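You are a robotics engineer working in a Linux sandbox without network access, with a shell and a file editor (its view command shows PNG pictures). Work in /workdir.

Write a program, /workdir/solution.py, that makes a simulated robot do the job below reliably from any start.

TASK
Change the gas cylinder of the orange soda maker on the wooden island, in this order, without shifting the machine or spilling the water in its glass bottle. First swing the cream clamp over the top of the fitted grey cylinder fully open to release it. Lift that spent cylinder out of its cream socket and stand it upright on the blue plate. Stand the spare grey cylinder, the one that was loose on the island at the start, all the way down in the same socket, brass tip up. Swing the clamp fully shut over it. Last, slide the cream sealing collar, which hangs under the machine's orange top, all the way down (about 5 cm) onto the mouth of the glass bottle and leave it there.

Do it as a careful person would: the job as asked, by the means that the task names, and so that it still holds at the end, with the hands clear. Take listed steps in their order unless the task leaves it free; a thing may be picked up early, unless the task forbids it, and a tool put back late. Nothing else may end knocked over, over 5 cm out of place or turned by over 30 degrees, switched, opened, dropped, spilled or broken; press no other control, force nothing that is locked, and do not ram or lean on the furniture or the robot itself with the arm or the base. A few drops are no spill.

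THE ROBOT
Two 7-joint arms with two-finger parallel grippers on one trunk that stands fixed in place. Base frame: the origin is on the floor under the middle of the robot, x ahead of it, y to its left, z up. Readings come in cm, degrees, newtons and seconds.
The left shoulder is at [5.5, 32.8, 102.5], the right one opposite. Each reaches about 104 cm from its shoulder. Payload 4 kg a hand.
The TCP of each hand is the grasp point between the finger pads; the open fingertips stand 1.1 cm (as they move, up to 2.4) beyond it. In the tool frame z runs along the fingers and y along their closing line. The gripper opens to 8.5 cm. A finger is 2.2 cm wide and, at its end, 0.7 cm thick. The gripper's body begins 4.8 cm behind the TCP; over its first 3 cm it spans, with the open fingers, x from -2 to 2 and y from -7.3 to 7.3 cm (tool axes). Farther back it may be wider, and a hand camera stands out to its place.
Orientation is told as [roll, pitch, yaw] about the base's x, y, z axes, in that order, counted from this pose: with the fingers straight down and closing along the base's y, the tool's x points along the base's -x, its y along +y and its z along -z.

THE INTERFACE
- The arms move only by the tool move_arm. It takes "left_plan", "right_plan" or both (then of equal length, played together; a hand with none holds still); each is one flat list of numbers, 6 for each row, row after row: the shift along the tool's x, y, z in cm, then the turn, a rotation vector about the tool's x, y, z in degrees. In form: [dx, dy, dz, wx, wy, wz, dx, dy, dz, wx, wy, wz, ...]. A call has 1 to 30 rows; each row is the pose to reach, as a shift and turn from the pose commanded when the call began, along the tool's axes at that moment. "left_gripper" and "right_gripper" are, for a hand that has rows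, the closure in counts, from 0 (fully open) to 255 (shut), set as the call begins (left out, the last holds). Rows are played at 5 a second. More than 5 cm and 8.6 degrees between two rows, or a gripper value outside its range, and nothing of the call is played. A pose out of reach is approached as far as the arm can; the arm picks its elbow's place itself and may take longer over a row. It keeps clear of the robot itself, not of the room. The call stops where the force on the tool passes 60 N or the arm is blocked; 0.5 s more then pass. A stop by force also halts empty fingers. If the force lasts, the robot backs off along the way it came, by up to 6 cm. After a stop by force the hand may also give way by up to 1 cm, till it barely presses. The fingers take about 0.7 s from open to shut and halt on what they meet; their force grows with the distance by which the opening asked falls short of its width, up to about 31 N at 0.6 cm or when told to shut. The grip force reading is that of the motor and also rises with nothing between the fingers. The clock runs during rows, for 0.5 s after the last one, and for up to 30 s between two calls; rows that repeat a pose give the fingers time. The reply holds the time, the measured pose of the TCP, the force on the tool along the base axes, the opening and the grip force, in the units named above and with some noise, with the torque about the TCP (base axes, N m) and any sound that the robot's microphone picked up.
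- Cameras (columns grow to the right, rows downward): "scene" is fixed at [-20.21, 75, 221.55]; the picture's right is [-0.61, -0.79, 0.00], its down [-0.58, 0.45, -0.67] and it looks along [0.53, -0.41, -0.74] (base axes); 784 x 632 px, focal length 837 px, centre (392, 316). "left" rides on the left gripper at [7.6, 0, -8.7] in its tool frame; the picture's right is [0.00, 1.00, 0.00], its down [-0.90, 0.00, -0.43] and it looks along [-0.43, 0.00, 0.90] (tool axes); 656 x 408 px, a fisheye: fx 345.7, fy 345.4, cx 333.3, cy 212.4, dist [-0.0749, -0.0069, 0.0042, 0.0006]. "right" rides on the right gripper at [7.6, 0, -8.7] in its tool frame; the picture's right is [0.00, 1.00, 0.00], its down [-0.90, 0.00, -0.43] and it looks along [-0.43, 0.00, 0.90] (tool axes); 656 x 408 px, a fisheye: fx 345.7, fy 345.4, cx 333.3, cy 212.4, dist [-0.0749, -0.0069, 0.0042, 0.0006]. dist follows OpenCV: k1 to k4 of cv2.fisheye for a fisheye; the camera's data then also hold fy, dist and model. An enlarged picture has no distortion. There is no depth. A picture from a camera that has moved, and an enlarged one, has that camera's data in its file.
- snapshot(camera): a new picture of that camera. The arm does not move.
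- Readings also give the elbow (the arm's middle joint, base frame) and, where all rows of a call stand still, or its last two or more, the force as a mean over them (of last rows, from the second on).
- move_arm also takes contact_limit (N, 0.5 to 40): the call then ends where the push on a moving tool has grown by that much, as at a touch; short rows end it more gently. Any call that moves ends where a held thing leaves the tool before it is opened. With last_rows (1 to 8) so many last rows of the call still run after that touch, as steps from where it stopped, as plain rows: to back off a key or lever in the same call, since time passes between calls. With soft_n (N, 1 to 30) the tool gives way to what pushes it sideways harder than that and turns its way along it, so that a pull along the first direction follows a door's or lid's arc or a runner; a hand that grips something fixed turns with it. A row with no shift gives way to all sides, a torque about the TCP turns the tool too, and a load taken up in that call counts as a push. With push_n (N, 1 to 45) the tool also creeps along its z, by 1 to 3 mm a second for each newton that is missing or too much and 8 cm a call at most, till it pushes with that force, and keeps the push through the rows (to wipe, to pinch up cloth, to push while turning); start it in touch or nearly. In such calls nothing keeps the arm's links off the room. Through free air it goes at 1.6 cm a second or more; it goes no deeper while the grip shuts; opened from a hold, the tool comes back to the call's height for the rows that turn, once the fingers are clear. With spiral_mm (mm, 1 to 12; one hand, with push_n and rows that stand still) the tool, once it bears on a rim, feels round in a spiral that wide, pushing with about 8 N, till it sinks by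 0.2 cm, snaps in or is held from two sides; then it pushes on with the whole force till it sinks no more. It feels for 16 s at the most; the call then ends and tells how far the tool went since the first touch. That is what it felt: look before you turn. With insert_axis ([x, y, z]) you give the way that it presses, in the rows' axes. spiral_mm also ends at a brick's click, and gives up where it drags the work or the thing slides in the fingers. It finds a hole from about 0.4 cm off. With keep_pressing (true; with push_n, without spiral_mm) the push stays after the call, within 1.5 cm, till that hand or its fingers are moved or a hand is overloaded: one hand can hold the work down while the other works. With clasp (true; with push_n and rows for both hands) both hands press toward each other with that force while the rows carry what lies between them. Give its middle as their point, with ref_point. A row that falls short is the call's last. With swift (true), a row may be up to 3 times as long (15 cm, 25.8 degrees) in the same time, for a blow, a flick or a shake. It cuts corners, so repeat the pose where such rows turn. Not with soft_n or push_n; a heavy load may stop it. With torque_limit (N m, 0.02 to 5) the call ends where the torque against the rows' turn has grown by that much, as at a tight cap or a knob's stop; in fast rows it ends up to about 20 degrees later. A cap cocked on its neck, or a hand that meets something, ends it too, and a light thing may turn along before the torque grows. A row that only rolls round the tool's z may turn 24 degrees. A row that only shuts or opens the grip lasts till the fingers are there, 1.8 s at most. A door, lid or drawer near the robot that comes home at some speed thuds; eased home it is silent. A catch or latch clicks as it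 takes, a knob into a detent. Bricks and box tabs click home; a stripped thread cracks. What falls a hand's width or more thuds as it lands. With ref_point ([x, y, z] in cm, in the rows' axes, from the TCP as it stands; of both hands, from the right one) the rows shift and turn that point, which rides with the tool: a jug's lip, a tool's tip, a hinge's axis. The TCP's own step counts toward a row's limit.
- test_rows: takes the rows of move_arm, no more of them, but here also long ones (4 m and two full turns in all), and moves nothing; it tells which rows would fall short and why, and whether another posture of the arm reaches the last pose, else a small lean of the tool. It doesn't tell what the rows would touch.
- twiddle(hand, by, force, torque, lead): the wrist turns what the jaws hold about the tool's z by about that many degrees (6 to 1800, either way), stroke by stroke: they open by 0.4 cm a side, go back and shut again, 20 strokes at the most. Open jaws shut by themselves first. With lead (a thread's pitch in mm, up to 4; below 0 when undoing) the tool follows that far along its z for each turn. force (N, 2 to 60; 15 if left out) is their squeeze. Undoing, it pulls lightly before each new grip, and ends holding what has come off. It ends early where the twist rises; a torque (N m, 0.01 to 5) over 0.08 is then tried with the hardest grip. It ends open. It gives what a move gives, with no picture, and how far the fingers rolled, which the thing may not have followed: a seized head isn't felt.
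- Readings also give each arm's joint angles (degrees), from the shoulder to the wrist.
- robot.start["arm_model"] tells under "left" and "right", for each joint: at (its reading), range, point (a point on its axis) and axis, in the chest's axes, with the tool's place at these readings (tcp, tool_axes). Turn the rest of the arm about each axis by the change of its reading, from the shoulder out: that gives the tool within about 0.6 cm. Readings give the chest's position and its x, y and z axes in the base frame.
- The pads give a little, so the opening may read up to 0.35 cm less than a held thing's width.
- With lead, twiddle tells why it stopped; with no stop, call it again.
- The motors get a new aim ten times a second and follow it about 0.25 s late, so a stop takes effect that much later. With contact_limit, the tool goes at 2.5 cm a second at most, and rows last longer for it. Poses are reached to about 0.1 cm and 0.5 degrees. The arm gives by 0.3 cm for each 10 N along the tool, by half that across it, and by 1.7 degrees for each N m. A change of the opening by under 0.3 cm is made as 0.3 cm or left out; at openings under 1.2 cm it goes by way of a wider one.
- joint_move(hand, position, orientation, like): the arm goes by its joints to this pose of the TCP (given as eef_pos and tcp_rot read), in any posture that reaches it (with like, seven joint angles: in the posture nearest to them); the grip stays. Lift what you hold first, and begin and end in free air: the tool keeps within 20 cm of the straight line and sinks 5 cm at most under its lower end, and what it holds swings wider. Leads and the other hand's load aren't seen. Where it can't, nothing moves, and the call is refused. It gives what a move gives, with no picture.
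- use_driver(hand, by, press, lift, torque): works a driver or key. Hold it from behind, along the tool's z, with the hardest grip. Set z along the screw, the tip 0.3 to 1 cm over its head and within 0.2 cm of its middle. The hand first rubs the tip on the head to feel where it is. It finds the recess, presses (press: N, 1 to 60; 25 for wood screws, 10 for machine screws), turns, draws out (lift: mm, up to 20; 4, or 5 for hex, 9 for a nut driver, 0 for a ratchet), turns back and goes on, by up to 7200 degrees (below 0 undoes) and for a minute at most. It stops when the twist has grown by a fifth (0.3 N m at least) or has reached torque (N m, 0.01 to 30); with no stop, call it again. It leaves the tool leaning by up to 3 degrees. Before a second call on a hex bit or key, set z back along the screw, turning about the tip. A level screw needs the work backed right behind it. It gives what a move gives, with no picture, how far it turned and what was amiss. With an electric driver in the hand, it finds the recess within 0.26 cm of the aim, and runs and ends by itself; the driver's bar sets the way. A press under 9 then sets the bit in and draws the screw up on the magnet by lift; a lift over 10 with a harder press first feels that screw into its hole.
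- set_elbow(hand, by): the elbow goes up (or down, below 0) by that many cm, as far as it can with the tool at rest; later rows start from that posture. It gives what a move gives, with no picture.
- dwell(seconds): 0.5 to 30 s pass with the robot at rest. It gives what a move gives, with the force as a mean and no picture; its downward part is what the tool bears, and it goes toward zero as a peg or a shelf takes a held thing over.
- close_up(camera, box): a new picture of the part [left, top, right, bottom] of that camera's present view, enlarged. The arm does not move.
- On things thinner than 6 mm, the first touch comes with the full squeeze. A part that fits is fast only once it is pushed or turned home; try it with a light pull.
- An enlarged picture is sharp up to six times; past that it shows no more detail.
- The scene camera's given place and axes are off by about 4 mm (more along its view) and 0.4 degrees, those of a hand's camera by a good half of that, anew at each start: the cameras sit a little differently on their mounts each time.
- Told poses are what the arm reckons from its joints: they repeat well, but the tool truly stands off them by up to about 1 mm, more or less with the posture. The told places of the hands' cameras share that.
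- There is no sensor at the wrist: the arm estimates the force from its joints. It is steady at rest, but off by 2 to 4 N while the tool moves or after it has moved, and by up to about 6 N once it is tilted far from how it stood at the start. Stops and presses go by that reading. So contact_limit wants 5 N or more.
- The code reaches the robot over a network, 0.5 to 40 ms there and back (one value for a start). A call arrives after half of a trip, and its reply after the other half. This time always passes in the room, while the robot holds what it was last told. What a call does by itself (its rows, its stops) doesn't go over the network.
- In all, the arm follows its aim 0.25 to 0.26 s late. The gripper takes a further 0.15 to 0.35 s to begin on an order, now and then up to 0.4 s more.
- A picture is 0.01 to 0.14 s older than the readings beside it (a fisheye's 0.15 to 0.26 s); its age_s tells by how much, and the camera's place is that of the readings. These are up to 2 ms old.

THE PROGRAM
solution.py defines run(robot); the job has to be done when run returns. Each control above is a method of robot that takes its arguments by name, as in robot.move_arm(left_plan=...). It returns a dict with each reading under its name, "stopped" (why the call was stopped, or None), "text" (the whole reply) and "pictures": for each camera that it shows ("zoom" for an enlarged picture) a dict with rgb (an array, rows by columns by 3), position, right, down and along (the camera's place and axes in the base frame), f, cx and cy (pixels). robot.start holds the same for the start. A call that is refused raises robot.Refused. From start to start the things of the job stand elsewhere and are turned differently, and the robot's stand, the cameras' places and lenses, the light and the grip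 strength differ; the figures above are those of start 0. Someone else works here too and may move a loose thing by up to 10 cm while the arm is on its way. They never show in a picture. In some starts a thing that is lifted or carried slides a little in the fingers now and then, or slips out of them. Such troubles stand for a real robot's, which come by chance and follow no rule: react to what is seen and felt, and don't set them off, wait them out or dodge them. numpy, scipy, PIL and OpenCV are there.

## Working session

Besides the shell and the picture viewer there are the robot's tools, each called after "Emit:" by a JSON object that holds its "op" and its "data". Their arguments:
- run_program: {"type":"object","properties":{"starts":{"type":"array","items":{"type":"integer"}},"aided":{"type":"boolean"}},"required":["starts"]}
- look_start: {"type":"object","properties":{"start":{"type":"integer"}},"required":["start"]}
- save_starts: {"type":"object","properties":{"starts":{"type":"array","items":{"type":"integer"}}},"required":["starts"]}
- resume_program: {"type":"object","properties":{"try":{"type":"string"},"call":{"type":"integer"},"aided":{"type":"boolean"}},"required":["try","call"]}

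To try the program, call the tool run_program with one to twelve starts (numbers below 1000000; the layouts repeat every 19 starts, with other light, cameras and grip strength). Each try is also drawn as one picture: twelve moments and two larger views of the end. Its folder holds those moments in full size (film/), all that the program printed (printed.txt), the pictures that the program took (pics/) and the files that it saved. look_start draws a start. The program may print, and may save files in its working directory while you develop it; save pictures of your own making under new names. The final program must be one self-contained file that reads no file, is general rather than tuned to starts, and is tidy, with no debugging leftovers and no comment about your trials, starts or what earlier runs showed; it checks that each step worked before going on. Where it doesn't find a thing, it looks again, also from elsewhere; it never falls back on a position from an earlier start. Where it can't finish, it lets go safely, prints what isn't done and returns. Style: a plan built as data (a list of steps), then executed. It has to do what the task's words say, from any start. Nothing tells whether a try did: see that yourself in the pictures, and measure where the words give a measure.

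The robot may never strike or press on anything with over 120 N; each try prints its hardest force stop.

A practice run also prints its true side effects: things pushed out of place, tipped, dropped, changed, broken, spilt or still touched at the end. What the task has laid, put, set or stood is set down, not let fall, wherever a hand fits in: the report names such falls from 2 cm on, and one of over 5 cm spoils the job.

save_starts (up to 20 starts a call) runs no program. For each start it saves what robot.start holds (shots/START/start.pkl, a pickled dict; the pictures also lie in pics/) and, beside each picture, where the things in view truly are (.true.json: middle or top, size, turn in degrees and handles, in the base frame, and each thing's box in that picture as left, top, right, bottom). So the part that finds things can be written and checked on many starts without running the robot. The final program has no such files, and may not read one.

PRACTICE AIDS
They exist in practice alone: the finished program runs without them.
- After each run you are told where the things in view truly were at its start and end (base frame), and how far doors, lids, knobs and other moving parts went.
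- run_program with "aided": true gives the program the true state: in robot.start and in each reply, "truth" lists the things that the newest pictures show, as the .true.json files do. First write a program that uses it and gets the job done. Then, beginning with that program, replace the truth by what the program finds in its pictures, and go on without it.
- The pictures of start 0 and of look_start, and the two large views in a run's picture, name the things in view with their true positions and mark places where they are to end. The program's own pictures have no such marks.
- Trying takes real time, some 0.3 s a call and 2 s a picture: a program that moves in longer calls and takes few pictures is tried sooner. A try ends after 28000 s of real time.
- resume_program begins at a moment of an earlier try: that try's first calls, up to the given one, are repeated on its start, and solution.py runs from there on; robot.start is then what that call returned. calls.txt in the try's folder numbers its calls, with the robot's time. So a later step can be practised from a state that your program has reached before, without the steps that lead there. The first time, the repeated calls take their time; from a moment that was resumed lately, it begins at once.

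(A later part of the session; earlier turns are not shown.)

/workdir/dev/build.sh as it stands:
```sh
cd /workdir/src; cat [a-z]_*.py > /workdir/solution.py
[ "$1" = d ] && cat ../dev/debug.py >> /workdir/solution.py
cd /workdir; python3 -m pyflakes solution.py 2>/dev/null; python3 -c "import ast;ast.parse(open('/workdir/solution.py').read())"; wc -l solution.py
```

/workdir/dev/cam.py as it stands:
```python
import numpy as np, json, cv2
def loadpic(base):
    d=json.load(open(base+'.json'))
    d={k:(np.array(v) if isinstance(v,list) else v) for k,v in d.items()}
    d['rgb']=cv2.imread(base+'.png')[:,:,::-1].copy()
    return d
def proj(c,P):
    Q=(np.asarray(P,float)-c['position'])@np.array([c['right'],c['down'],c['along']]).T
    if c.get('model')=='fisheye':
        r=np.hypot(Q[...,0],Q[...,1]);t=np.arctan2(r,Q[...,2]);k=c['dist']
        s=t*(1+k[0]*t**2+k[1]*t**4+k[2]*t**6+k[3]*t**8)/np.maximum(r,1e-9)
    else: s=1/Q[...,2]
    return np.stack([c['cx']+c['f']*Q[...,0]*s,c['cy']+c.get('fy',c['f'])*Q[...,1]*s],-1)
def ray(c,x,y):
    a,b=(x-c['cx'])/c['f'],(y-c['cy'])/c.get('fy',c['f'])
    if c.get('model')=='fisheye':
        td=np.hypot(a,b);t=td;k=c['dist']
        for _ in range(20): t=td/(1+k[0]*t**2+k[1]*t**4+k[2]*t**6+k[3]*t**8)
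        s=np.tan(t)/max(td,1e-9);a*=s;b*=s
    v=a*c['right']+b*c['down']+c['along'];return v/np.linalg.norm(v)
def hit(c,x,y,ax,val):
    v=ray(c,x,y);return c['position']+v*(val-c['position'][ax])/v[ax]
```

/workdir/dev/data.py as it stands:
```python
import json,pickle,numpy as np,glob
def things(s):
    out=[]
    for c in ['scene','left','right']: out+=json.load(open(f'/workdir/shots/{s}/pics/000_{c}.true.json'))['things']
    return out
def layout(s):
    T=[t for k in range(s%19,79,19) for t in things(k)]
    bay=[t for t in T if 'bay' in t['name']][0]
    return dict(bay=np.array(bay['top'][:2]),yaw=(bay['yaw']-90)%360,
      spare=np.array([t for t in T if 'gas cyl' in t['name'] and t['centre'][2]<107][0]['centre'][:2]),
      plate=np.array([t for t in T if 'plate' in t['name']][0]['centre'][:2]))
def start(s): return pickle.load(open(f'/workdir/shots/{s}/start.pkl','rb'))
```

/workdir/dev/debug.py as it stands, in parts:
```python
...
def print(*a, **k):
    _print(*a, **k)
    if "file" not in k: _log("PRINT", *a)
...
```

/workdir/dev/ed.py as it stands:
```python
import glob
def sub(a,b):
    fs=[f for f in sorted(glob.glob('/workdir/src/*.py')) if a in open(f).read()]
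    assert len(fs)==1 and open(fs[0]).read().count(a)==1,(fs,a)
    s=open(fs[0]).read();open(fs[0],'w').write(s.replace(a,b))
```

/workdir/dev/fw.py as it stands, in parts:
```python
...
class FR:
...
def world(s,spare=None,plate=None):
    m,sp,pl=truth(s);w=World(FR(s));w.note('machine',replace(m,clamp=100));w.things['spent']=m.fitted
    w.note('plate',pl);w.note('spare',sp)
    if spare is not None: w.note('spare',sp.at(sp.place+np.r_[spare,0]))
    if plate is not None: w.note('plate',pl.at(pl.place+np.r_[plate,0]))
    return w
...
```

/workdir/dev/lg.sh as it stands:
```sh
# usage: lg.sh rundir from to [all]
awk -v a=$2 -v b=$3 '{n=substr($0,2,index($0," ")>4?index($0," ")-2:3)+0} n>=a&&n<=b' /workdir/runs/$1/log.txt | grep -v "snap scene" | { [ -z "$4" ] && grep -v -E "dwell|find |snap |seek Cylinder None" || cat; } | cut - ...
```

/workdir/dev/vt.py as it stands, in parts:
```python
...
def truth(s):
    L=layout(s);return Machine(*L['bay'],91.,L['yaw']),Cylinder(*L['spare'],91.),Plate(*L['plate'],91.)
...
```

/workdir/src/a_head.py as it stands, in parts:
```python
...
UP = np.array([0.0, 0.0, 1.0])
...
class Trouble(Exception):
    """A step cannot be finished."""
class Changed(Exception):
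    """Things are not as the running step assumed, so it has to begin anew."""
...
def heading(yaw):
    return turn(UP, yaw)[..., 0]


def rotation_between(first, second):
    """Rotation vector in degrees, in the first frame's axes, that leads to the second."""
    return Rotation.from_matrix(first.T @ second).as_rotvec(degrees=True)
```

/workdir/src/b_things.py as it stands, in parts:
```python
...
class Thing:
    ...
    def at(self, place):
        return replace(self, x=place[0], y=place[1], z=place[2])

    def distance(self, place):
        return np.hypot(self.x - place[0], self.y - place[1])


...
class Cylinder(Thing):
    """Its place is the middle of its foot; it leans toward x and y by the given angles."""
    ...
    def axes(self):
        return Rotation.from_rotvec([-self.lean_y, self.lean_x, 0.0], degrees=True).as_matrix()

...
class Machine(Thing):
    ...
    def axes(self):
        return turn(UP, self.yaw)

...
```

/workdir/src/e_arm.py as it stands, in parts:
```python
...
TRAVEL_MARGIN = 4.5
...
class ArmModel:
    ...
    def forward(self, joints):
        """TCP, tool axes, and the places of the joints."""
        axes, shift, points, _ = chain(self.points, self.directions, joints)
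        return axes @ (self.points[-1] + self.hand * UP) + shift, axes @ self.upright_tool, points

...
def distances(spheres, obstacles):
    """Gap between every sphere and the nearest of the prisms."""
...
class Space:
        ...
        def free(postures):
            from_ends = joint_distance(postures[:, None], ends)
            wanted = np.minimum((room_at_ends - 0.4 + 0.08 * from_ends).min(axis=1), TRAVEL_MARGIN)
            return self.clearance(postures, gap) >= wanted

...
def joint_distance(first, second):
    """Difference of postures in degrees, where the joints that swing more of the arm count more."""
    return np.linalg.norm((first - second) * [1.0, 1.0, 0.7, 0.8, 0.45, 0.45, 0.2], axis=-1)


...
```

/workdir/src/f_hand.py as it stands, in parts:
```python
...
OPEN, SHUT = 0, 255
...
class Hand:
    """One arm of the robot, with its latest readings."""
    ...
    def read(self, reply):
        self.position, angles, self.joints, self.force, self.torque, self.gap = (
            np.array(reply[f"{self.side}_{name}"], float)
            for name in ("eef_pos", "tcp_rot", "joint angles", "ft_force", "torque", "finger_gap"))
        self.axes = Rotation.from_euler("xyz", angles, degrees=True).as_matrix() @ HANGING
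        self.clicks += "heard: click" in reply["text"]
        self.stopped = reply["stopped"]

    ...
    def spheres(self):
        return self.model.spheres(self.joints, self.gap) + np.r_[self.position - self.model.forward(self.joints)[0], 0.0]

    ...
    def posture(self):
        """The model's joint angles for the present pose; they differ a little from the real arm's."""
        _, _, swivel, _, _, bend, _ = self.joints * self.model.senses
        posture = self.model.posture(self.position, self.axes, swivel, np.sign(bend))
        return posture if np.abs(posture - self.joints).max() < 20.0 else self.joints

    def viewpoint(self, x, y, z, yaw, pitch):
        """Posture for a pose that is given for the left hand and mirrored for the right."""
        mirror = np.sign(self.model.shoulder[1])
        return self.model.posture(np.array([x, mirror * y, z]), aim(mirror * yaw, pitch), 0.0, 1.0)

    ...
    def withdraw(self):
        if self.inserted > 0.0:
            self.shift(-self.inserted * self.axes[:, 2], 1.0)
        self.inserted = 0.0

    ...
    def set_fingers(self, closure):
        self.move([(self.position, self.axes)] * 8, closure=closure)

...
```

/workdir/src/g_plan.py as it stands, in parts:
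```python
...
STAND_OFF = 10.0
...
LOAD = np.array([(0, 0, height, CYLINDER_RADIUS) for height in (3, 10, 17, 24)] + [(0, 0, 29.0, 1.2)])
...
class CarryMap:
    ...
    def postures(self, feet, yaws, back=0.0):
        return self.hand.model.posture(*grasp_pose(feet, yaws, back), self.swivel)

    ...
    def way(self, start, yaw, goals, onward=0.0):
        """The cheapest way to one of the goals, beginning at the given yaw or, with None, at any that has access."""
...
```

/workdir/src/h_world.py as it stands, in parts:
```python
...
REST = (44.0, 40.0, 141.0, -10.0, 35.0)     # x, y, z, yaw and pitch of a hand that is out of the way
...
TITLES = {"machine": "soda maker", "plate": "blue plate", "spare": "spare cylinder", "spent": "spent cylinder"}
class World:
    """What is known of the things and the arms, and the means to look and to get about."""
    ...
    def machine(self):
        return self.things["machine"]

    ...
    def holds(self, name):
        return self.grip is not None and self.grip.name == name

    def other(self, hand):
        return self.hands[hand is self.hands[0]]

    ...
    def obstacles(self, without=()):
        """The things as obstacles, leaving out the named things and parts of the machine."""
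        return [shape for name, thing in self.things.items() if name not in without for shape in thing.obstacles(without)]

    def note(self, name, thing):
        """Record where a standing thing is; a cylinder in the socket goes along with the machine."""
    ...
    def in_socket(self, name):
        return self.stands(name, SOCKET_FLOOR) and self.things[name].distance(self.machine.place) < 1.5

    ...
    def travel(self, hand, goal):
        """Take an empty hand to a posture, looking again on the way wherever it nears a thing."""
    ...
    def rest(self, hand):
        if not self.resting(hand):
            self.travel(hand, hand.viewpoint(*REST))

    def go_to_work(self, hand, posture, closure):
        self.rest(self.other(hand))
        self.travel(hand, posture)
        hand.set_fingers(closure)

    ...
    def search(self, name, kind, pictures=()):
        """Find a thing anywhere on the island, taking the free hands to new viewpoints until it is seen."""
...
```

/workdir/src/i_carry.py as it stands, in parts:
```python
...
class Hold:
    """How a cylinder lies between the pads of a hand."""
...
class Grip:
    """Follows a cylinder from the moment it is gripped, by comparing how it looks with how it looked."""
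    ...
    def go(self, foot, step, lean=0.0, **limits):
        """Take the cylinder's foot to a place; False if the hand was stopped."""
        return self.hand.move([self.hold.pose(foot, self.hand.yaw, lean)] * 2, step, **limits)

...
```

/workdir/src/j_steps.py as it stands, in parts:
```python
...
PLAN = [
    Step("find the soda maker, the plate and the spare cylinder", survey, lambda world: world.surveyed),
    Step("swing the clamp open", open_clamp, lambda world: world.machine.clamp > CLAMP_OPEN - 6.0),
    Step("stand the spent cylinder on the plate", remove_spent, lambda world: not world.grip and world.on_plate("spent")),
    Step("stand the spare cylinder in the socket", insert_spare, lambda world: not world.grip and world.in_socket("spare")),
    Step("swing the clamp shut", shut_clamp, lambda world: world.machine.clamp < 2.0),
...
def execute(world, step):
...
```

View /workdir/runs/023_start117/film.png

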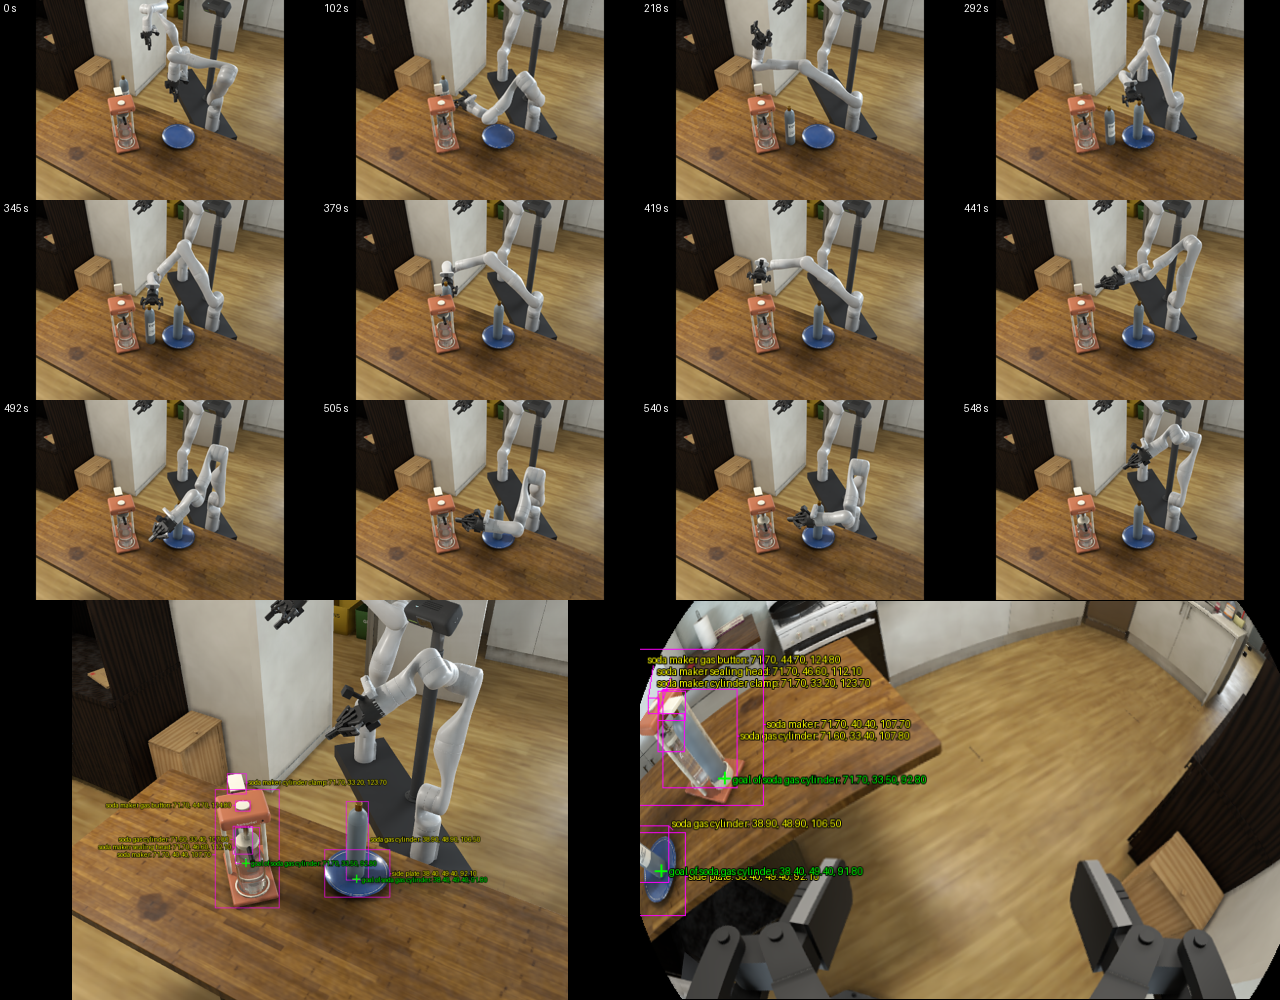

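```bash
cd /workdir/dev; cat > t9.py <<'E'
import sys,re,glob,numpy as np,os
from data import layout
np.set_printoptions(precision=1,suppress=True)
def v(s): return np.array([float(x) for x in re.split(r'[ ,]+',s.strip())])
for d in sorted(glob.glob('/workdir/runs/0'+sys.argv[1]+'_start*')):
    if not os.path.exists(d+'/log.txt'): continue
    s=int(d.split('start')[1]);L=open(d+'/log.txt').read().split('\n');lay=layout(s);o=[];h=None;pl=lay['plate'];sp=lay['spare'];gripped=False
    for l in L:
        m=re.search(r'plate\[(.*?)\]',l)
        if m and np.linalg.norm(v(m[1])[:2]-pl)>.25: o.append(f'{l[1:4]} plate {pl}>{v(m[1])[:2]}');pl=v(m[1])[:2]
        if not gripped:
            for c in re.findall(r'cyl\[(.*?)\]',l):
                c=v(c)
                if abs(c[2]-106)<.05 and np.linalg.norm(c[:2]-sp)>.6: o.append(f'{l[1:4]} spare {sp}>{c[:2]}');sp=c[:2]
        if 'plan_transfer spare' in l and re.search(r' 0\.\ds$',l): gripped=True
        if "gripper': 255" in l: h=19.0
        m=re.search(r'check hold \((.*?)\)',l)
        if m:
            hh=v(m[1])
            if abs(hh[0]-h)>.2 or abs(hh[1])>1: o.append(f'{l[1:4]} hold {hh[:2]}')
            h=hh[0]
    print(d[-12:],'; '.join(o))
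E
python3 t9.py '[12][4793]'; W=200 sh lg.sh 023_start132 168 200 all | grep -E "move_arm|snap left|check|PRINT" | cut -c1-220
```

```text
s/013_start0 
s/014_start0 
s/014_start2 220 hold [19.1 -2.3]; 225 hold [19.1 -4.2]; 230 hold [19.1 -3.1]; 235 hold [19.1 -3.1]; 238 hold [19.1 -2.2]; 243 hold [19.1 -1.4]; 259 hold [19.1 -2.7]; 275 hold [19.1 -1.5]; 278 hold [19.1 -1.5]; 283 hold [19.1 -1.5]; 286 hold [19.1 -1.5]; 291 hold [19.1 -1.5]; 294 hold [19.1 -1.5]; 299 hold [19.1 -1.5]; 302 hold [19.1 -1.5]; 307 hold [19.1 -1.5]; 310 hold [19.1 -1.5]; 315 hold [19.1 -1.5]; 318 hold [19.1 -1.5]; 323 hold [19.1 -1.5]; 326 hold [19.1 -1.5]; 331 hold [19.1 -1.5]; 334 hold [19.1 -1.5]; 339 hold [19.1 -1.5]; 342 hold [19.1 -1.5]; 347 hold [19.1 -1.5]; 350 hold [19.1 -1.5]; 355 hold [19.1 -1.5]; 358 hold [19.1 -1.5]; 363 hold [19.1 -2.2]; 366 hold [19.1 -2.2]; 371 hold [19.1 -2.2]; 374 hold [19.1 -2.2]; 379 hold [19.1 -2.2]; 393 hold [19.1 -1.2]; 398 hold [19.1 -1.2]; 402 hold [19.1 -1.2]; 406 hold [19.1 -1.2]; 410 spare [ 49.1 -52.4]>[ 57.5 -34.6]; 571 hold [19. -2.]; 614 spare [ 57.5 -34.6]>[ 56.9 -35.1]; 775 hold [19.  -1.3]; 103 hold [19.1 -1.9]; 124 hold [19.  -1.4]; 128 hold [19.1  2.7]; 128 hold [19.1  3.4]; 129 hold [19.1  3.4]; 129 hold [19.1  3.4]; 130 hold [19.1  5.4]; 130 hold [19.1  4.3]; 130 hold [19.1  4.3]; 131 hold [19.1  4.3]; 131 hold [19.1  4.3]; 132 hold [19.1  4.3]; 132 hold [19.1  4.3]; 132 hold [19.1  4.3]; 133 hold [19.1  4.3]; 133 hold [19.1  4.3]; 134 hold [19.1  4.3]; 134 hold [19.1  4.3]; 134 hold [19.1  4.3]; 135 hold [19.1  4.3]; 135 hold [19.1  4.3]; 136 hold [19.1  4.3]; 136 hold [19.1  4.3]; 136 hold [19.1  4.3]; 137 hold [19.1  4.3]; 137 hold [19.1  4.3]; 138 hold [19.1  4.3]; 138 hold [19.1  4.3]; 138 hold [19.1  4.3]; 139 hold [19.1  4.3]; 139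 hold [19.1  4.3]; 140 hold [19.1  4.3]; 140 hold [19.1  4.3]; 140 hold [19.1  3. ]; 141 hold [19.1  5.1]; 141 hold [19.1  3.7]; 142 hold [19.1  5.8]; 142 hold [19.1  4.7]; 142 hold [19.1  4.7]; 143 hold [19.1  4.7]; 143 hold [19.1  4.7]; 144 hold [19.1  4.7]; 144 hold [19.1  4.7]; 144 hold [19.1  4.7]; 145 hold [19.1  4.7]; 145 hold [19.1  4.7]; 145 hold [19.1  4.7]; 146 hold [19.1  4.7]; 146 hold [19.1  4.7]; 147 spare [ 56.9 -35.1]>[ 55.8 -36.3]; 149 hold [19.1  2.2]; 149 hold [19.1  2.2]; 150 hold [19.1  2.8]; 150 hold [19.1  2.8]; 151 hold [19.1  2.8]; 151 hold [19.1  2.8]; 152 hold [19.1  2.8]; 152 hold [19.1  1.2]; 152 hold [19.1  2.1]; 153 hold [19.1  2.9]; 153 hold [19.1  3.5]; 154 hold [19.1  3.5]; 154 hold [19.1  3.5]; 154 hold [19.1  3.5]; 155 hold [19.1  3.5]; 155 hold [19.1  3.5]; 156 hold [19.1  3.5]; 156 hold [19.1  3.5]; 156 hold [19.1  3.5]; 157 hold [19.1  3.5]; 157 hold [19.1  3.5]; 158 hold [19.1  3.5]; 158 hold [19.1  3.5]; 158 hold [19.1  3.5]; 159 hold [19.1  3.5]; 159 hold [19.1  3.5]; 160 hold [19.1  3.5]; 160 hold [19.1  3.5]; 160 hold [19.1  3.5]; 161 hold [19.1  3.5]; 161 hold [19.1  3.5]; 162 hold [19.1  3.5]; 162 hold [19.1  3.5]; 162 hold [19.1  3.5]; 163 hold [19.1  3.5]; 163 hold [19.1  3.5]; 164 hold [19.1  3.5]; 164 hold [19.1  3.5]; 164 hold [19.1  3.5]; 165 hold [19.1  3.5]; 165 hold [19.1  3.5]; 165 hold [19.1  3.5]; 166 hold [19.1  3.5]; 166 hold [19.1  3.5]; 167 hold [19.1  3.5]; 167 hold [19.1  3.5]; 167 hold [19.1  3.5]; 170 hold [19.   5.1]; 171 hold [19.   5.1]; 171 hold [19.   4.1]; 172 hold [19.   4.1]; 172 hold [19.   5.8]; 173 hold [19.2 14.7]; 173 hold [19.2 13.4]; 174 hold [19.2 16.3]; 174 hold [19.2 16.3]; 174 hold [19.2 16.3]; 175 hold [19.2 16.3]; 175 hold [19.2 16.3]; 176 hold [19.2 16.3]; 176 hold [19.2 16.3]; 177 hold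 [19.2 16.3]; 177 hold [19.2 16.3]; 177 hold [19.2 16.3]; 178 hold [19.2 16.9]; 178 hold [19.2 16.9]; 178 hold [19.2 16.9]; 179 hold [19.2 16.9]; 179 hold [19.2 16.9]; 180 hold [19.2 16.9]; 180 hold [19.2 16.9]; 181 hold [19.2 16.9]; 181 hold [19.2 16.9]; 181 hold [19.2 16.9]; 182 hold [19.2 16.9]; 182 hold [19.2 16.9]; 182 hold [19.2 16.9]; 183 hold [19.2 16.9]; 183 hold [19.2 16.9]; 184 hold [19.2 16.9]; 184 hold [19.2 16.9]; 185 hold [19.2 16.9]; 185 hold [19.2 16.9]; 185 hold [19.2 16.9]; 186 hold [19.2 16.9]; 186 hold [19.2 16.9]; 186 hold [19.2 16.9]; 187 hold [19.2 16.9]; 187 hold [19.2 16.9]; 187 hold [19.2 16.9]; 188 hold [19.2 16.9]; 188 hold [19.2 16.9]; 189 hold [19.2 16.9]; 205 hold [19.  -1.7]; 210 spare [ 55.8 -36.3]>[ 56.9 -35.1]; 210 hold [19.  -2.7]; 213 hold [19.   4.8]; 213 hold [19.   4.8]; 214 hold [19.   4.8]; 214 hold [19.   4.8]; 215 hold [19.   4.8]; 215 hold [19.   4.8]; 215 hold [19.   4.8]; 216 hold [19.   4.8]; 216 hold [19.   4.8]; 217 hold [19.   4.8]; 217 hold [19.   4.8]; 217 hold [19.   4.8]; 218 hold [19.   4.8]; 218 hold [19.  4.]; 219 hold [19.  4.]; 219 hold [19.  4.]; 219 hold [19.  4.]; 220 hold [19.  4.]; 220 hold [19.  4.]; 221 hold [19.  4.]; 221 hold [19.  4.]; 221 hold [19.  4.]; 222 hold [19.  4.]; 222 hold [19.  4.]; 223 hold [19.  4.]; 223 hold [19.  4.]; 223 hold [19.  4.]; 224 hold [19.  4.]; 224 hold [19.  4.]; 225 hold [19.  4.]; 225 hold [19.  4.]; 225 hold [19.  4.]; 226 hold [19.  4.]; 226 hold [19.   3.2]; 227 hold [19.   4.2]; 227 hold [19.   3.3]; 227 hold [19.   4.3]; 228 hold [19.   4.3]; 228 hold [19.   4.3]; 229 hold [19.   4.3]; 229 hold [19.   4.3]; 229 hold [19.   4.3]; 230 hold [19.   4.3]; 230 hold [19.   4.3]; 230 hold [19.   4.3]; 231 hold [19.   4.3]; 231 hold [19.   4.3]; 232 spare [ 56.9 -35.1]>[ 55.8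 -36.3]
s/014_start5 144 spare [56.1 11.2]>[51.1 42. ]
/017_start11 467 hold [19.  -2.3]
/017_start17  95 hold [19.5 -0. ];  99 hold [20.2 -0. ]; 161 hold [20.8 -0. ]
s/017_start2 
s/017_start9 
019_start114  96 hold [19.3 -0. ]; 309 hold [19.7  0. ]
019_start115 
019_start117  99 hold [20.5 -0. ]
019_start118 
019_start119 
019_start120 
019_start121 
019_start122 
019_start124 
019_start126 
s/019_start2 
s/019_start9 
023_start117 103 hold [20.6  0. ]; 276 hold [20.6 -0. ]
023_start118 
023_start124 
023_start126 
023_start127 
023_start128 
023_start129 
023_start130 117 hold [19.4  0.2]
023_start132 176 hold [20.8 -0. ]; 215 hold [19.9  0. ]
023_start133 
023_start139 128 hold [19.3  0. ]
023_start142 
[169  188.5]   snap left clamp 100.0 cyl[33.3, 52.0, 106.5]/0 plate[33.5, 50.8, 92.1] cyl[73.9, -3.6, 106.0]/0 bay[70.5, 27.6, 92.8] collar 0.05
[170  191.4] move_arm l 5  [73.42, -3.71, 111.41] [-52.5, 90.0, 151.9] F [2.5, 2.7, -14.6] gap 5.96 q [  72   64   51   62 -124  -52   69] 
[172  192.4]   snap left clamp 100.0 cyl[33.3, 52.0, 106.5]/0 plate[33.5, 50.8, 92.1] cyl[73.9, -3.5, 107.4]/0 bay[70.5, 27.6, 92.8] collar 0.05
[172  192.4]     check hold (19.01 -0.00 -0.03 0.00) last (18.63 -0.00 -0.02 -0.01) 99/17 ref (18.68 -0.00 -0.01 -0.06) foot [73.4  -3.73 92.4 ] unloaded -3.9 0.0s
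[174  194.2] move_arm l 11 {'contact_limit': 7.0} [72.94, -1.71, 111.88] [-89.4, 89.8, 115.7] F [2.2, 3.3, -1.1] gap 6.12 q [  73   62   52   66 -122  -51   67] ["stopped in row 5 (left hand): the for
[176  195.2]   snap left clamp 100.0 cyl[33.3, 52.0, 106.5]/0 plate[33.5, 50.8, 92.1] cyl[73.3, -1.5, 106.0]/0 bay[70.5, 27.6, 92.8] collar 0.05
[176  195.2]     check hold (20.81 -0.00 -0.03 0.00) last (20.48 0.00 -0.08 -0.02) 97/20 ref (18.68 -0.00 -0.01 -0.06) foot [72.88 -1.73 91.04] unloaded -3.9 0.4s
[177  195.2] PRINT Trying again to stand the spare cylinder in the socket: the spare cylinder slipped or touched something.
[179  196.8]   snap left clamp 100.0 cyl[33.3, 52.0, 106.5]/0 plate[33.5, 50.8, 92.1] cyl[73.3, -1.5, 106.0]/0 bay[70.5, 27.6, 92.8] collar 0.05
[179  196.8]     check hold (20.81 -0.00 -0.03 0.00) last (20.48 -0.00 -0.08 -0.02) 99/18 ref (20.48 -0.00 -0.01 -0.06) foot [72.88 -1.74 91.04] unloaded -3.9 0.0s
[180  200.2] move_arm l 8 {'left_gripper': 0} [72.92, -1.83, 111.66] [-87.6, 90.0, 117.7] F [3.0, 2.3, -2.5] gap 8.52 q [  73   62   52   66 -122  -52   67] 
[181  202.8] move_arm l 11  [63.9, -6.09, 111.65] [-82.9, 90.0, 122.4] F [2.8, 0.9, -4.9] gap 8.52 q [  83   60   51   70 -123  -60   66] 
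[183  203.9]   snap left clamp 100.0 cyl[33.3, 52.0, 106.5]/0 plate[33.5, 50.8, 92.1] cyl[73.3, -1.5, 106.0]/0 bay[70.5, 27.6, 92.8] collar 0.05
[186  208.5]   snap left clamp 100.0 cyl[33.3, 52.0, 106.5]/0 plate[33.5, 50.8, 92.1] cyl[73.3, -1.5, 106.0]/0 bay[70.5, 27.6, 92.8] collar 0.05
[189  212.0] move_arm l 8 {'left_gripper': 0} [64.08, -6.68, 110.02] [-58.8, 90.0, 151.1] F [1.3, 0.9, -2.6] gap 8.52 q [  80   65   50   62 -129  -66   71] 
[191  213.0]   snap left clamp 100.0 cyl[33.3, 52.0, 106.5]/0 plate[33.5, 50.8, 92.1] cyl[73.3, -1.5, 106.0]/0 bay[70.5, 27.6, 92.8] collar 0.05
[193  216.1] move_arm l 11 {'contact_limit': 8.0} [68.05, -4.39, 110.01] [-63.3, 90.0, 146.6] F [1.3, 2.6, -1.3] gap 8.52 q [  76   65   50   61 -128  -62   70] 
[195  217.1]   snap left clamp 100.0 cyl[33.3, 52.0, 106.5]/0 plate[33.5, 50.8, 92.1] cyl[73.3, -1.5, 106.0]/0 bay[70.5, 27.6, 92.8] collar 0.05
[197  220.3] move_arm l 12 {'contact_limit': 8.0} [72.91, -1.68, 110.04] [-60.0, 90.0, 149.9] F [2.6, 1.3, -2.2] gap 8.52 q [  71   66   51   59 -128  -58   71] 
[199  221.4]   snap left clamp 100.0 cyl[33.3, 52.0, 106.5]/0 plate[33.5, 50.8, 92.1] cyl[73.3, -1.5, 106.0]/0 bay[70.5, 27.6, 92.8] collar 0.05
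```

```bash
cd /workdir/dev; cat > /tmp/e2.py <<'E'
import sys; sys.path.insert(0,'/workdir/dev')
from ed import sub
sub('''    def go_to_work(self, hand, posture, closure):
        self.rest(self.other(hand))
        self.travel(hand, posture)
        hand.set_fingers(closure)
''','''    def go_to_work(self, hand, posture):
        self.rest(self.other(hand))
        self.travel(hand, posture)
''')
sub('''    world.go_to_work(hand, way.chart.postures(world.things[name].place, yaw, STAND_OFF), OPEN)
''','''    world.go_to_work(hand, way.chart.postures(world.things[name].place, yaw, STAND_OFF))
    hand.set_fingers(OPEN)
''')
sub('''    world.go_to_work(hand, posture, SHUT)
''','''    hand.withdraw()
    hand.set_fingers(SHUT)
    world.go_to_work(hand, posture)
''')
sub('''        raise Trouble(f"there is no free way for the {TITLES[name]}")''','''        raise Changed(f"there is no free way for the {TITLES[name]}")''')
E
python3 /tmp/e2.py; sh build.sh d; cat vt.py | head -30; cat > mc.py <<'E'
"""kinematic rehearsal of the whole plan with perception noise: python3 mc.py seed0 seed1 shift"""
from vt import *
import fw, traceback
T={};ST={}
def note_room(hand,joints,tag):
    w=ST['w'];sp=hand.model.spheres(joints,hand.gap)
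    for n,t in T.items():
        if w.holds(n): continue
        r=distances(sp[:-1],t.obstacles(('clamp','handle')) if n!='machine' else replace(t,clamp=w.machine.clamp).obstacles(('clamp','handle')))
        if n in('spent','spare') and t.distance(hand.position)<5.5: r=r[6:]
        if r.min()<ST['room'][0]: ST['room']=(round(float(r.min()),1),n,tag,ST['step'][:22])
    if w.grip and w.grip.hand is hand:
        c=w.grip.hold.cylinder;load=np.c_[c.place+LOAD[:,2:3]*c.axes[:,2],LOAD[:,3]][1:]
        for n,t in T.items():
            if w.holds(n): continue
            r=distances(load,replace(t,clamp=100).obstacles() if n=='machine' else t.obstacles()).min()
            if r<ST['load'][0]: ST['load']=(round(float(r),1),n,ST['step'][:22])
def fmove(self,poses,step=2.0,closure=None,**k):
    for p,a in list(poses):
        p0,a0=self.position,self.axes;t=rotation_between(a0,a);n=int(max(np.linalg.norm(p-p0),np.linalg.norm(t)/2)/2)+1
        for i in range(1,n+1):
            self.position=p0+i/n*(p-p0);self.axes=a0@Rotation.from_rotvec(i/n*t,degrees=True).as_matrix()
            _,_,sw,_,_,b,_=self.joints*self.model.senses;q=self.model.posture(self.position,self.axes,sw,np.sign(b))
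            if np.isfinite(q).all(): self.joints=q;note_room(self,q,'move')
            else: ST['log'].append('unreachable '+ST['step'][:22])
    if closure is not None: self.gap=8.5 if closure==0 else 6.0 if any(T[n].distance(self.position)<2 and self.position[2]<118 for n in('spent','spare')) else 0.0
    return True
def fswing(self,joints):
    q0=self.joints
    for q in np.linspace(q0,joints,4)[1:]:
        self.joints=q;self.position,self.axes,_=self.model.forward(q);note_room(self,q,'swing')
def flook(self,hand,needed=None,own=None):
    for n,t in T.items():
        if self.holds(n) or self.in_socket(n) or np.linalg.norm(t.place+15*UP-hand.position)>45: continue
        e=hand.axes@ST['bias'][hand.side]+rng.normal(0,.4 if n=='plate' else .12,3)
        new=self.things[n].at(t.place+e*[1,1,0])
        if n=='machine': self.note(n,new)
        else: self.things[n]=new
def finit(self,world,hand,name,swivel):
    self.world,self.hand,self.name,self.swivel=world,hand,name,swivel;self.hold=Hold(hand,19.,0.,0.);self.down=True
def fcheck(self): self.world.things[self.name]=self.hold.cylinder
_lift=Grip.lift
def flift(self,h): self.down=False;_lift(self,h)
def flower(w,foot): w.grip.go(foot,1.);w.grip.down=True;T[w.grip.name]=Cylinder(*foot);return True
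def fmeasure(w,hand,part,*a):
    hand.withdraw();w.things['machine']=replace(w.machine,**{part:5.2 if part=='collar' else 100.5-w.machine.clamp})
Hand.move=fmove;Hand.swing_to=fswing;Hand.hold_elbow=lambda *a:None;Hand.press_home=lambda *a:None
World.look=flook;Grip.__init__=finit;Grip.check=fcheck;Grip.lift=flift;Grip.bearing=property(lambda s:not s.down);S.lower=flower;S.measure=fmeasure
_pt=S.plan_transfer
def pt(w,name,goals,*a):
    r=_pt(w,name,goals,*a)
    if w.grip or not r.chart: ST['log'].append(name[:3]+' '+(f"{r.chart.hand.side[0]}{r.chart.swivel:.0f}:{r.cost:.0f}"+('' if r.final else '*') if r.chart else 'none'))
    return r
S.plan_transfer=pt;S.print=lambda *a:ST['log'].append(str(a[0]).split(': ')[-1][:50])
shift=float(sys.argv[3])
for seed in range(int(sys.argv[1]),int(sys.argv[2])):
    rng=np.random.default_rng(seed);s=seed%19;m,sp,pl=truth(s);w=World(fw.FR(s));T.clear();T.update(machine=m,spent=m.fitted,plate=pl,spare=sp);mv=''
    while shift:
        n=rng.choice(['spare','plate']);d=heading(rng.uniform(0,360))*rng.uniform(.4,1)*shift;c=T[n].at(T[n].place+d)
        if distances(np.r_[c.place+UP,3 if n=='spare' else 10.5][None],[o for k,t in T.items() if k!=n for o in t.obstacles()])[0]>2: T[n]=c;mv=f'{n}{d[:2].round()}';break
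    ST.update(w=w,log=[],room=(9,),load=(9,),step='',bias={h:rng.normal(0,[.2,.2,.3]) for h in('left','right')})
    nz=lambda t,k:t.at(t.place+rng.normal(0,k,3)*[1,1,0])
    w.note('machine',replace(nz(m,.4),yaw=m.yaw+rng.normal(0,.5)));w.things['spent']=w.machine.fitted;w.note('plate',nz(T['plate'],.7));w.note('spare',nz(T['spare'],.6))
    for h in w.hands: h.joints=h.viewpoint(*REST);h.position,h.axes,_=h.model.forward(h.joints)
    res='OK'
    try:
        for st in PLAN[1:]: ST['step']=st.title;execute(w,st)
    except Trouble as e: res=f'FAIL {st.title}: {e}'
    except Exception: res='CRASH '+traceback.format_exc()[-300:]
    lg=[k for k,_ in itertools.groupby(ST['log'])]
    print(seed,f'L{s}',mv,res,ST['room'],ST['load'],'; '.join(lg[:12]),flush=True)
E
export OMP_NUM_THREADS=1 OPENBLAS_NUM_THREADS=1; (timeout 560 python3 mc.py 0 19 0 > /tmp/mc0 2>&1 & timeout 560 python3 mc.py 19 38 0 >/tmp/mc1 2>&1; wait); cat /tmp/mc0 /tmp/mc1 | cut -c1-230
```

```text
1691 solution.py
import sys,time;sys.path[:0]=['/workdir','/workdir/dev']
from solution import *
import solution as S
from cam import loadpic
from data import layout,start
np.set_printoptions(precision=2,suppress=True,linewidth=150)
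def draw(d,things,k=2,spheres=np.zeros((0,4)),box=None):
    p=Picture(d,spheres);im=cv2.resize(d['rgb'],None,fx=k,fy=k,interpolation=cv2.INTER_CUBIC)
    for t in things:
        o=Outline(p,t,[q for u in things if u is not t for q in u.parts()])
        for x,y in (o.pixels+.5)*k-.5: cv2.circle(im,(int(x*16),int(y*16)),16,(0,255,0),-1,cv2.LINE_AA,4)
    if box: im=im[box[1]*k:box[3]*k,box[0]*k:box[2]*k]
    return im
def save(ims,cols=2,name='a'):
    h=max(i.shape[0] for i in ims);w=max(i.shape[1] for i in ims)
    ims=[np.pad(i,((0,h-i.shape[0]),(0,w-i.shape[1]),(0,0))) for i in ims]
    while len(ims)%cols: ims.append(ims[0]*0)
    cv2.imwrite(f'/workdir/v/{name}.png',np.vstack([np.hstack(ims[i:i+cols]) for i in range(0,len(ims),cols)])[:,:,::-1])
def r(t): return {k:round(float(v),2) for k,v in t.__dict__.items()}
import glob
def truth(s):
    L=layout(s);return Machine(*L['bay'],91.,L['yaw']),Cylinder(*L['spare'],91.),Plate(*L['plate'],91.)
_M={}
def models(s=0):
    if not _M:
        st=start(0);_M.update({k:ArmModel(st,k) for k in('left','right')})
    return _M
def own(d,gap=8.5):
    """spheres of the hand that carries camera d"""
    C=np.array([d['right'],d['down'],d['along']]).T
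0 L0  CRASH ^^^^^^^^^^^^^^^^^^^^^^^^^^^^^^^^^^^^^^^^^^^
  File "/workdir/solution.py", line 1635, in _log
    print(f"[{_S['n']:3d} {_S['t']:6.1f}]", *a, file=_LOG, flush=True)
    ~~~~~^^^^^^^^^^^^^^^^^^^^^^^^^^^^^^^^^^^^^^^^^^^^^^^^^^^^^^^^^^^^^
TypeError: <lambda>() got an unexpected keyword argument 'file'
 (9,) (9,) 
Traceback (most recent call last):
  File "/workdir/dev/mc.py", line 71, in <module>
    print(seed,f'L{s}',mv,res,ST['room'],ST['load'],'; '.join(lg[:12]),flush=True)
    ~~~~~^^^^^^^^^^^^^^^^^^^^^^^^^^^^^^^^^^^^^^^^^^^^^^^^^^^^^^^^^^^^^^^^^^^^^^^^^
  File "/workdir/solution.py", line 1686, in print
    if "file" not in k: _log("PRINT", *a)
                        ~~~~^^^^^^^^^^^^^
  File "/workdir/solution.py", line 1635, in _log
    print(f"[{_S['n']:3d} {_S['t']:6.1f}]", *a, file=_LOG, flush=True)
    ~~~~~^^^^^^^^^^^^^^^^^^^^^^^^^^^^^^^^^^^^^^^^^^^^^^^^^^^^^^^^^^^^^
TypeError: <lambda>() got an unexpected keyword argument 'file'
19 L0  CRASH ^^^^^^^^^^^^^^^^^^^^^^^^^^^^^^^^^^^^^^^^^^^
  File "/workdir/solution.py", line 1635, in _log
    print(f"[{_S['n']:3d} {_S['t']:6.1f}]", *a, file=_LOG, flush=True)
    ~~~~~^^^^^^^^^^^^^^^^^^^^^^^^^^^^^^^^^^^^^^^^^^^^^^^^^^^^^^^^^^^^^
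TypeError: <lambda>() got an unexpected keyword argument 'file'
 (9,) (9,) 
Traceback (most recent call last):
  File "/workdir/dev/mc.py", line 71, in <module>
    print(seed,f'L{s}',mv,res,ST['room'],ST['load'],'; '.join(lg[:12]),flush=True)
    ~~~~~^^^^^^^^^^^^^^^^^^^^^^^^^^^^^^^^^^^^^^^^^^^^^^^^^^^^^^^^^^^^^^^^^^^^^^^^^
  File "/workdir/solution.py", line 1686, in print
    if "file" not in k: _log("PRINT", *a)
                        ~~~~^^^^^^^^^^^^^
  File "/workdir/solution.py", line 1635, in _log
    print(f"[{_S['n']:3d} {_S['t']:6.1f}]", *a, file=_LOG, flush=True)
    ~~~~~^^^^^^^^^^^^^^^^^^^^^^^^^^^^^^^^^^^^^^^^^^^^^^^^^^^^^^^^^^^^^
TypeError: <lambda>() got an unexpected keyword argument 'file'
```

```bash
cd /workdir/dev; sh build.sh; export OMP_NUM_THREADS=1 OPENBLAS_NUM_THREADS=1; (timeout 560 python3 mc.py 0 19 0 > /tmp/mc0 2>&1 & timeout 560 python3 mc.py 19 38 0 >/tmp/mc1 2>&1; wait); cat /tmp/mc0 /tmp/mc1 | cut -c1-230
```

```text
1626 solution.py
0 L0  OK (1.3, 'spare', 'move', 'stand the spare cylind') (0.9, 'machine', 'stand the spare cylind') spe l55:101; spa l55:140
1 L1  OK (1.1, 'machine', 'move', 'slide the collar down ') (1.1, 'machine', 'stand the spent cylind') spe r55:115; spa r55:105
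2 L2  OK (1.0, 'spare', 'move', 'stand the spare cylind') (0.7, 'machine', 'stand the spare cylind') spe r30:112; spa r30:99
3 L3  OK (1.2, 'spent', 'move', 'swing the clamp open') (0.9, 'machine', 'stand the spent cylind') spe none; spa l-30:41; spe l30:94; spa l30:118
4 L4  OK (0.4, 'machine', 'move', 'stand the spent cylind') (0.8, 'machine', 'stand the spent cylind') spe l-30:116; spa r30:93
5 L5  OK (1.3, 'spent', 'move', 'stand the spent cylind') (0.9, 'machine', 'stand the spent cylind') spe none; spa r55:32; spe l55:110; spa l55:100
6 L6  OK (1.2, 'spent', 'move', 'stand the spent cylind') (0.7, 'machine', 'stand the spent cylind') spe r30:104; spa r30:96
7 L7  OK (1.3, 'spent', 'move', 'swing the clamp open') (1.3, 'machine', 'stand the spare cylind') spe l30:112; spa r55:87
8 L8  OK (1.3, 'spent', 'move', 'swing the clamp open') (1.1, 'machine', 'stand the spent cylind') spe r30:103; spa r30:95
9 L9  OK (1.5, 'spent', 'move', 'stand the spent cylind') (1.1, 'machine', 'stand the spent cylind') spa l-30:30; spe r30:453*; spe l-30:289; spa r30:90
10 L10  OK (1.4, 'machine', 'move', 'stand the spent cylind') (1.0, 'machine', 'stand the spent cylind') spe r55:101; spa r55:124
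11 L11  OK (0.8, 'machine', 'move', 'slide the collar down ') (1.1, 'machine', 'stand the spare cylind') spe none; spa l30:42; spe l55:103; spa l55:190
12 L12  OK (1.3, 'machine', 'move', 'slide the collar down ') (1.0, 'machine', 'stand the spare cylind') spe l30:141; spa r55:83
13 L13  OK (-0.2, 'machine', 'move', 'stand the spent cylind') (0.5, 'machine', 'stand the spare cylind') spe l55:112; spa l55:159
14 L14  OK (1.2, 'machine', 'move', 'stand the spent cylind') (1.3, 'machine', 'stand the spent cylind') spe l30:112; spa l30:78
15 L15  OK (1.2, 'machine', 'move', 'slide the collar down ') (1.0, 'machine', 'stand the spare cylind') spe l55:121; spa l55:120
16 L16  OK (1.0, 'machine', 'move', 'slide the collar down ') (1.3, 'machine', 'stand the spare cylind') spe r55:124; spa r55:89
17 L17  OK (1.3, 'machine', 'move', 'slide the collar down ') (1.1, 'machine', 'stand the spent cylind') spe l30:110; spa l55:143
18 L18  OK (1.2, 'machine', 'move', 'slide the collar down ') (0.9, 'machine', 'stand the spent cylind') spe l55:103; spa l55:123
19 L0  OK (1.1, 'machine', 'move', 'slide the collar down ') (0.9, 'machine', 'stand the spare cylind') spe l55:99; spa l55:141
20 L1  OK (0.9, 'machine', 'move', 'slide the collar down ') (1.2, 'machine', 'stand the spare cylind') spe r55:113; spa r55:118
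21 L2  OK (1.3, 'machine', 'move', 'slide the collar down ') (1.3, 'machine', 'stand the spare cylind') spe r30:113; spa r30:100
22 L3  OK (0.7, 'machine', 'move', 'stand the spent cylind') (1.3, 'machine', 'stand the spent cylind') spe l30:105; spa l30:92
23 L4  OK (1.0, 'machine', 'move', 'stand the spent cylind') (1.1, 'machine', 'stand the spare cylind') spe l-30:127; spa r30:93
24 L5  OK (0.7, 'machine', 'move', 'stand the spent cylind') (1.4, 'machine', 'stand the spent cylind') spe l30:131; spa l55:91
25 L6  OK (1.3, 'spare', 'move', 'stand the spare cylind') (0.9, 'machine', 'stand the spare cylind') spe r30:105; spa r30:96
26 L7  OK (1.1, 'machine', 'move', 'stand the spent cylind') (0.8, 'machine', 'stand the spent cylind') spe l30:112; spa r55:100
27 L8  OK (1.3, 'machine', 'move', 'slide the collar down ') (1.1, 'machine', 'stand the spare cylind') spe r30:100; spa r30:98
28 L9  OK (1.3, 'machine', 'move', 'slide the collar down ') (0.9, 'machine', 'stand the spent cylind') spa l-30:25; spe r30:459*; spe l-30:257; spa r30:92
29 L10  OK (1.3, 'machine', 'move', 'slide the collar down ') (1.4, 'machine', 'stand the spent cylind') spe r55:101; spa r55:116
30 L11  OK (1.4, 'spent', 'move', 'swing the clamp open') (1.4, 'machine', 'stand the spare cylind') spe none; spa l30:39; spe l55:106; spa l55:190
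31 L12  OK (1.4, 'machine', 'move', 'slide the collar down ') (1.0, 'machine', 'stand the spare cylind') spe l30:161; spa r55:81
32 L13  OK (0.6, 'machine', 'move', 'stand the spent cylind') (1.3, 'machine', 'stand the spare cylind') spe l55:112; spa l55:143
33 L14  OK (1.3, 'machine', 'move', 'slide the collar down ') (0.9, 'machine', 'stand the spare cylind') spe l30:106; spa l55:79
34 L15  OK (0.9, 'spent', 'move', 'stand the spent cylind') (0.4, 'machine', 'stand the spare cylind') spe l55:121; spa l55:149
35 L16  OK (1.2, 'machine', 'move', 'slide the collar down ') (1.2, 'machine', 'stand the spent cylind') spe r55:116; spa r55:89
36 L17  OK (1.3, 'machine', 'move', 'slide the collar down ') (1.1, 'machine', 'stand the spent cylind') spe l30:113; spa l55:138
37 L18  OK (1.7, 'spent', 'move', 'swing the clamp open') (1.6, 'machine', 'stand the spent cylind') spe l55:103; spa l55:110
```

```bash
cd /workdir/dev; export OMP_NUM_THREADS=1 OPENBLAS_NUM_THREADS=1; (python3 mc.py 38 95 10 > /tmp/mc0 2>&1 & python3 mc.py 95 152 10 >/tmp/mc1 2>&1; wait); cat /tmp/mc0 /tmp/mc1 | grep -c OK
```

```text
Still running in the background as job /tmp/bash_jobs.1000/91cd6f861f0d (pid 6488).
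```

```bash
cat /tmp/mc0 /tmp/mc1 | grep -c OK; cat /tmp/mc0 /tmp/mc1 | grep -v OK | cut -c1-330; echo; cat /tmp/mc0 /tmp/mc1 | grep OK | grep -E "\((-|0\.[0-4])|unreach|free way" | cut -c1-260
```

```text
113
65 L8 spare[-6. -1.] FAIL stand the spare cylinder in the socket: the arm finds no free way (1.3, 'spent', 'move', 'swing the clamp open') (1.9, 'machine', 'stand the spent cylind') spe l30:111

41 L3 plate[ 1. -5.] OK (-0.0, 'machine', 'move', 'stand the spent cylind') (0.7, 'machine', 'stand the spent cylind') spe l30:103; spa l30:95
43 L5 plate[4. 1.] OK (0.0, 'machine', 'move', 'stand the spent cylind') (0.7, 'machine', 'stand the spent cylind') spe l30:126; spa l55:88
57 L0 spare[-9.  2.] OK (0.3, 'machine', 'move', 'stand the spent cylind') (1.0, 'machine', 'stand the spent cylind') spe l30:106; spa l55:120
59 L2 plate[ 2. -4.] OK (0.9, 'spent', 'move', 'stand the spent cylind') (0.4, 'machine', 'stand the spent cylind') spe r30:110; spa r30:98
78 L2 plate[ 6. -4.] OK (0.8, 'spent', 'move', 'stand the spent cylind') (0.4, 'machine', 'stand the spare cylind') spe r30:110; spa r30:98
80 L4 plate[4. 0.] OK (0.1, 'machine', 'move', 'stand the spent cylind') (0.4, 'machine', 'stand the spare cylind') spe l-30:124; spa r30:93
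81 L5 spare[2. 9.] OK (0.3, 'spare', 'move', 'swing the clamp open') (1.0, 'machine', 'stand the spare cylind') spe none; spa r55:26; spe l55:114; spa l55:107
99 L4 plate[-6. -3.] OK (0.3, 'machine', 'move', 'stand the spent cylind') (0.5, 'machine', 'stand the spare cylind') spe l-30:104; spa r30:102
100 L5 plate[-5. -3.] OK (0.2, 'machine', 'move', 'stand the spent cylind') (0.9, 'machine', 'stand the spent cylind') spe l55:136; spa l55:91
112 L17 spare[ 5. -7.] OK (0.9, 'machine', 'move', 'stand the spare cylind') (0.4, 'machine', 'stand the spare cylind') spe l30:110; spa r55:276*; spa l55:155
113 L18 spare[3. 4.] OK (0.8, 'machine', 'move', 'slide the collar down ') (0.4, 'machine', 'stand the spare cylind') spe l30:103; spa l55:144
127 L13 plate[1. 6.] OK (-0.1, 'machine', 'move', 'stand the spent cylind') (0.6, 'machine', 'stand the spent cylind') spe l55:121; spa l55:141
```

```bash
cd /workdir/dev; export OMP_NUM_THREADS=1; sed 's/^shift=float/_ro=Space.route\ndef ro(s,a,b,g):\n    t=time.time()\n    try: r=_ro(s,a,b,g);print("route",len(r),round(time.time()-t,1),s.clearance(np.array([a,b]),g));return r\n    except Trouble: import pickle;pickle.dump((s,a,b,g),open("\/tmp\/route.pkl","wb"));print("FAIL",a,b,g,s.clearance(np.array([a,b]),g),s.model.forward(a)[0],s.model.forward(b)[0],time.time()-t);raise\nSpace.route=ro\nshift=float/' mc.py > mc2.py; python3 mc2.py 65 66 10
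```

```text
route 3 0.0 [9.22 5.92]
route 3 0.0 [5.67 9.22]
route 3 3.6 [9.25 1.76]
FAIL [  82.64   47.26   30.     91.43 -110.66  -80.45   48.55] [-41.18 -13.86   0.    74.45 -40.33  80.46  43.49] 8.5 [3.65 9.25] [ 52.88   4.83 110.5 ] [ 44.  40. 141.] 8.077423334121704
65 L8 spare[-6. -1.] FAIL stand the spare cylinder in the socket: the arm finds no free way (1.3, 'spent', 'move', 'swing the clamp open') (1.9, 'machine', 'stand the spent cylind') spe l30:111
```

```bash
cd /workdir/dev; cat > /tmp/e3.py <<'E'
import sys; sys.path.insert(0,'/workdir/dev')
from ed import sub
sub('TRAVEL_MARGIN = 4.5\n','TRAVEL_MARGINS = (4.5, 3.0, 2.0)                # the widest that leaves a way is kept\n')
sub('''        def free(postures):
            from_ends = joint_distance(postures[:, None], ends)
            wanted = np.minimum((room_at_ends - 0.4 + 0.08 * from_ends).min(axis=1), TRAVEL_MARGIN)
''','''        def free(postures, margin):
            from_ends = joint_distance(postures[:, None], ends)
            wanted = np.minimum((room_at_ends - 0.4 + 0.08 * from_ends).min(axis=1), margin)
''')
sub('''        for spread in (25.0, 45.0, 70.0):''','''        for margin, spread in itertools.product(TRAVEL_MARGINS, (25.0, 45.0, 70.0)):''')
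sub('stops[free(stops)][:200]','stops[free(stops, margin)][:200]')
sub('nodes[second], count)).all()','nodes[second], count), margin).all()')
E
python3 /tmp/e3.py; sh build.sh; python3 mc2.py 65 66 10
```

```text
1626 solution.py
route 3 0.0 [9.22 5.92]
route 3 0.0 [5.67 9.22]
route 3 3.8 [9.25 1.76]
route 4 8.8 [3.65 9.25]
route 2 0.0 [9.22 5.07]
route 4 3.8 [4.15 5.58]
route 2 0.0 [6.89 9.22]
route 3 0.0 [9.25 3.88]
route 3 0.0 [3.21 9.25]
65 L8 spare[-6. -1.] OK (1.3, 'machine', 'move', 'slide the collar down ') (1.3, 'machine', 'stand the spare cylind') spe l30:111; spa r30:98
```

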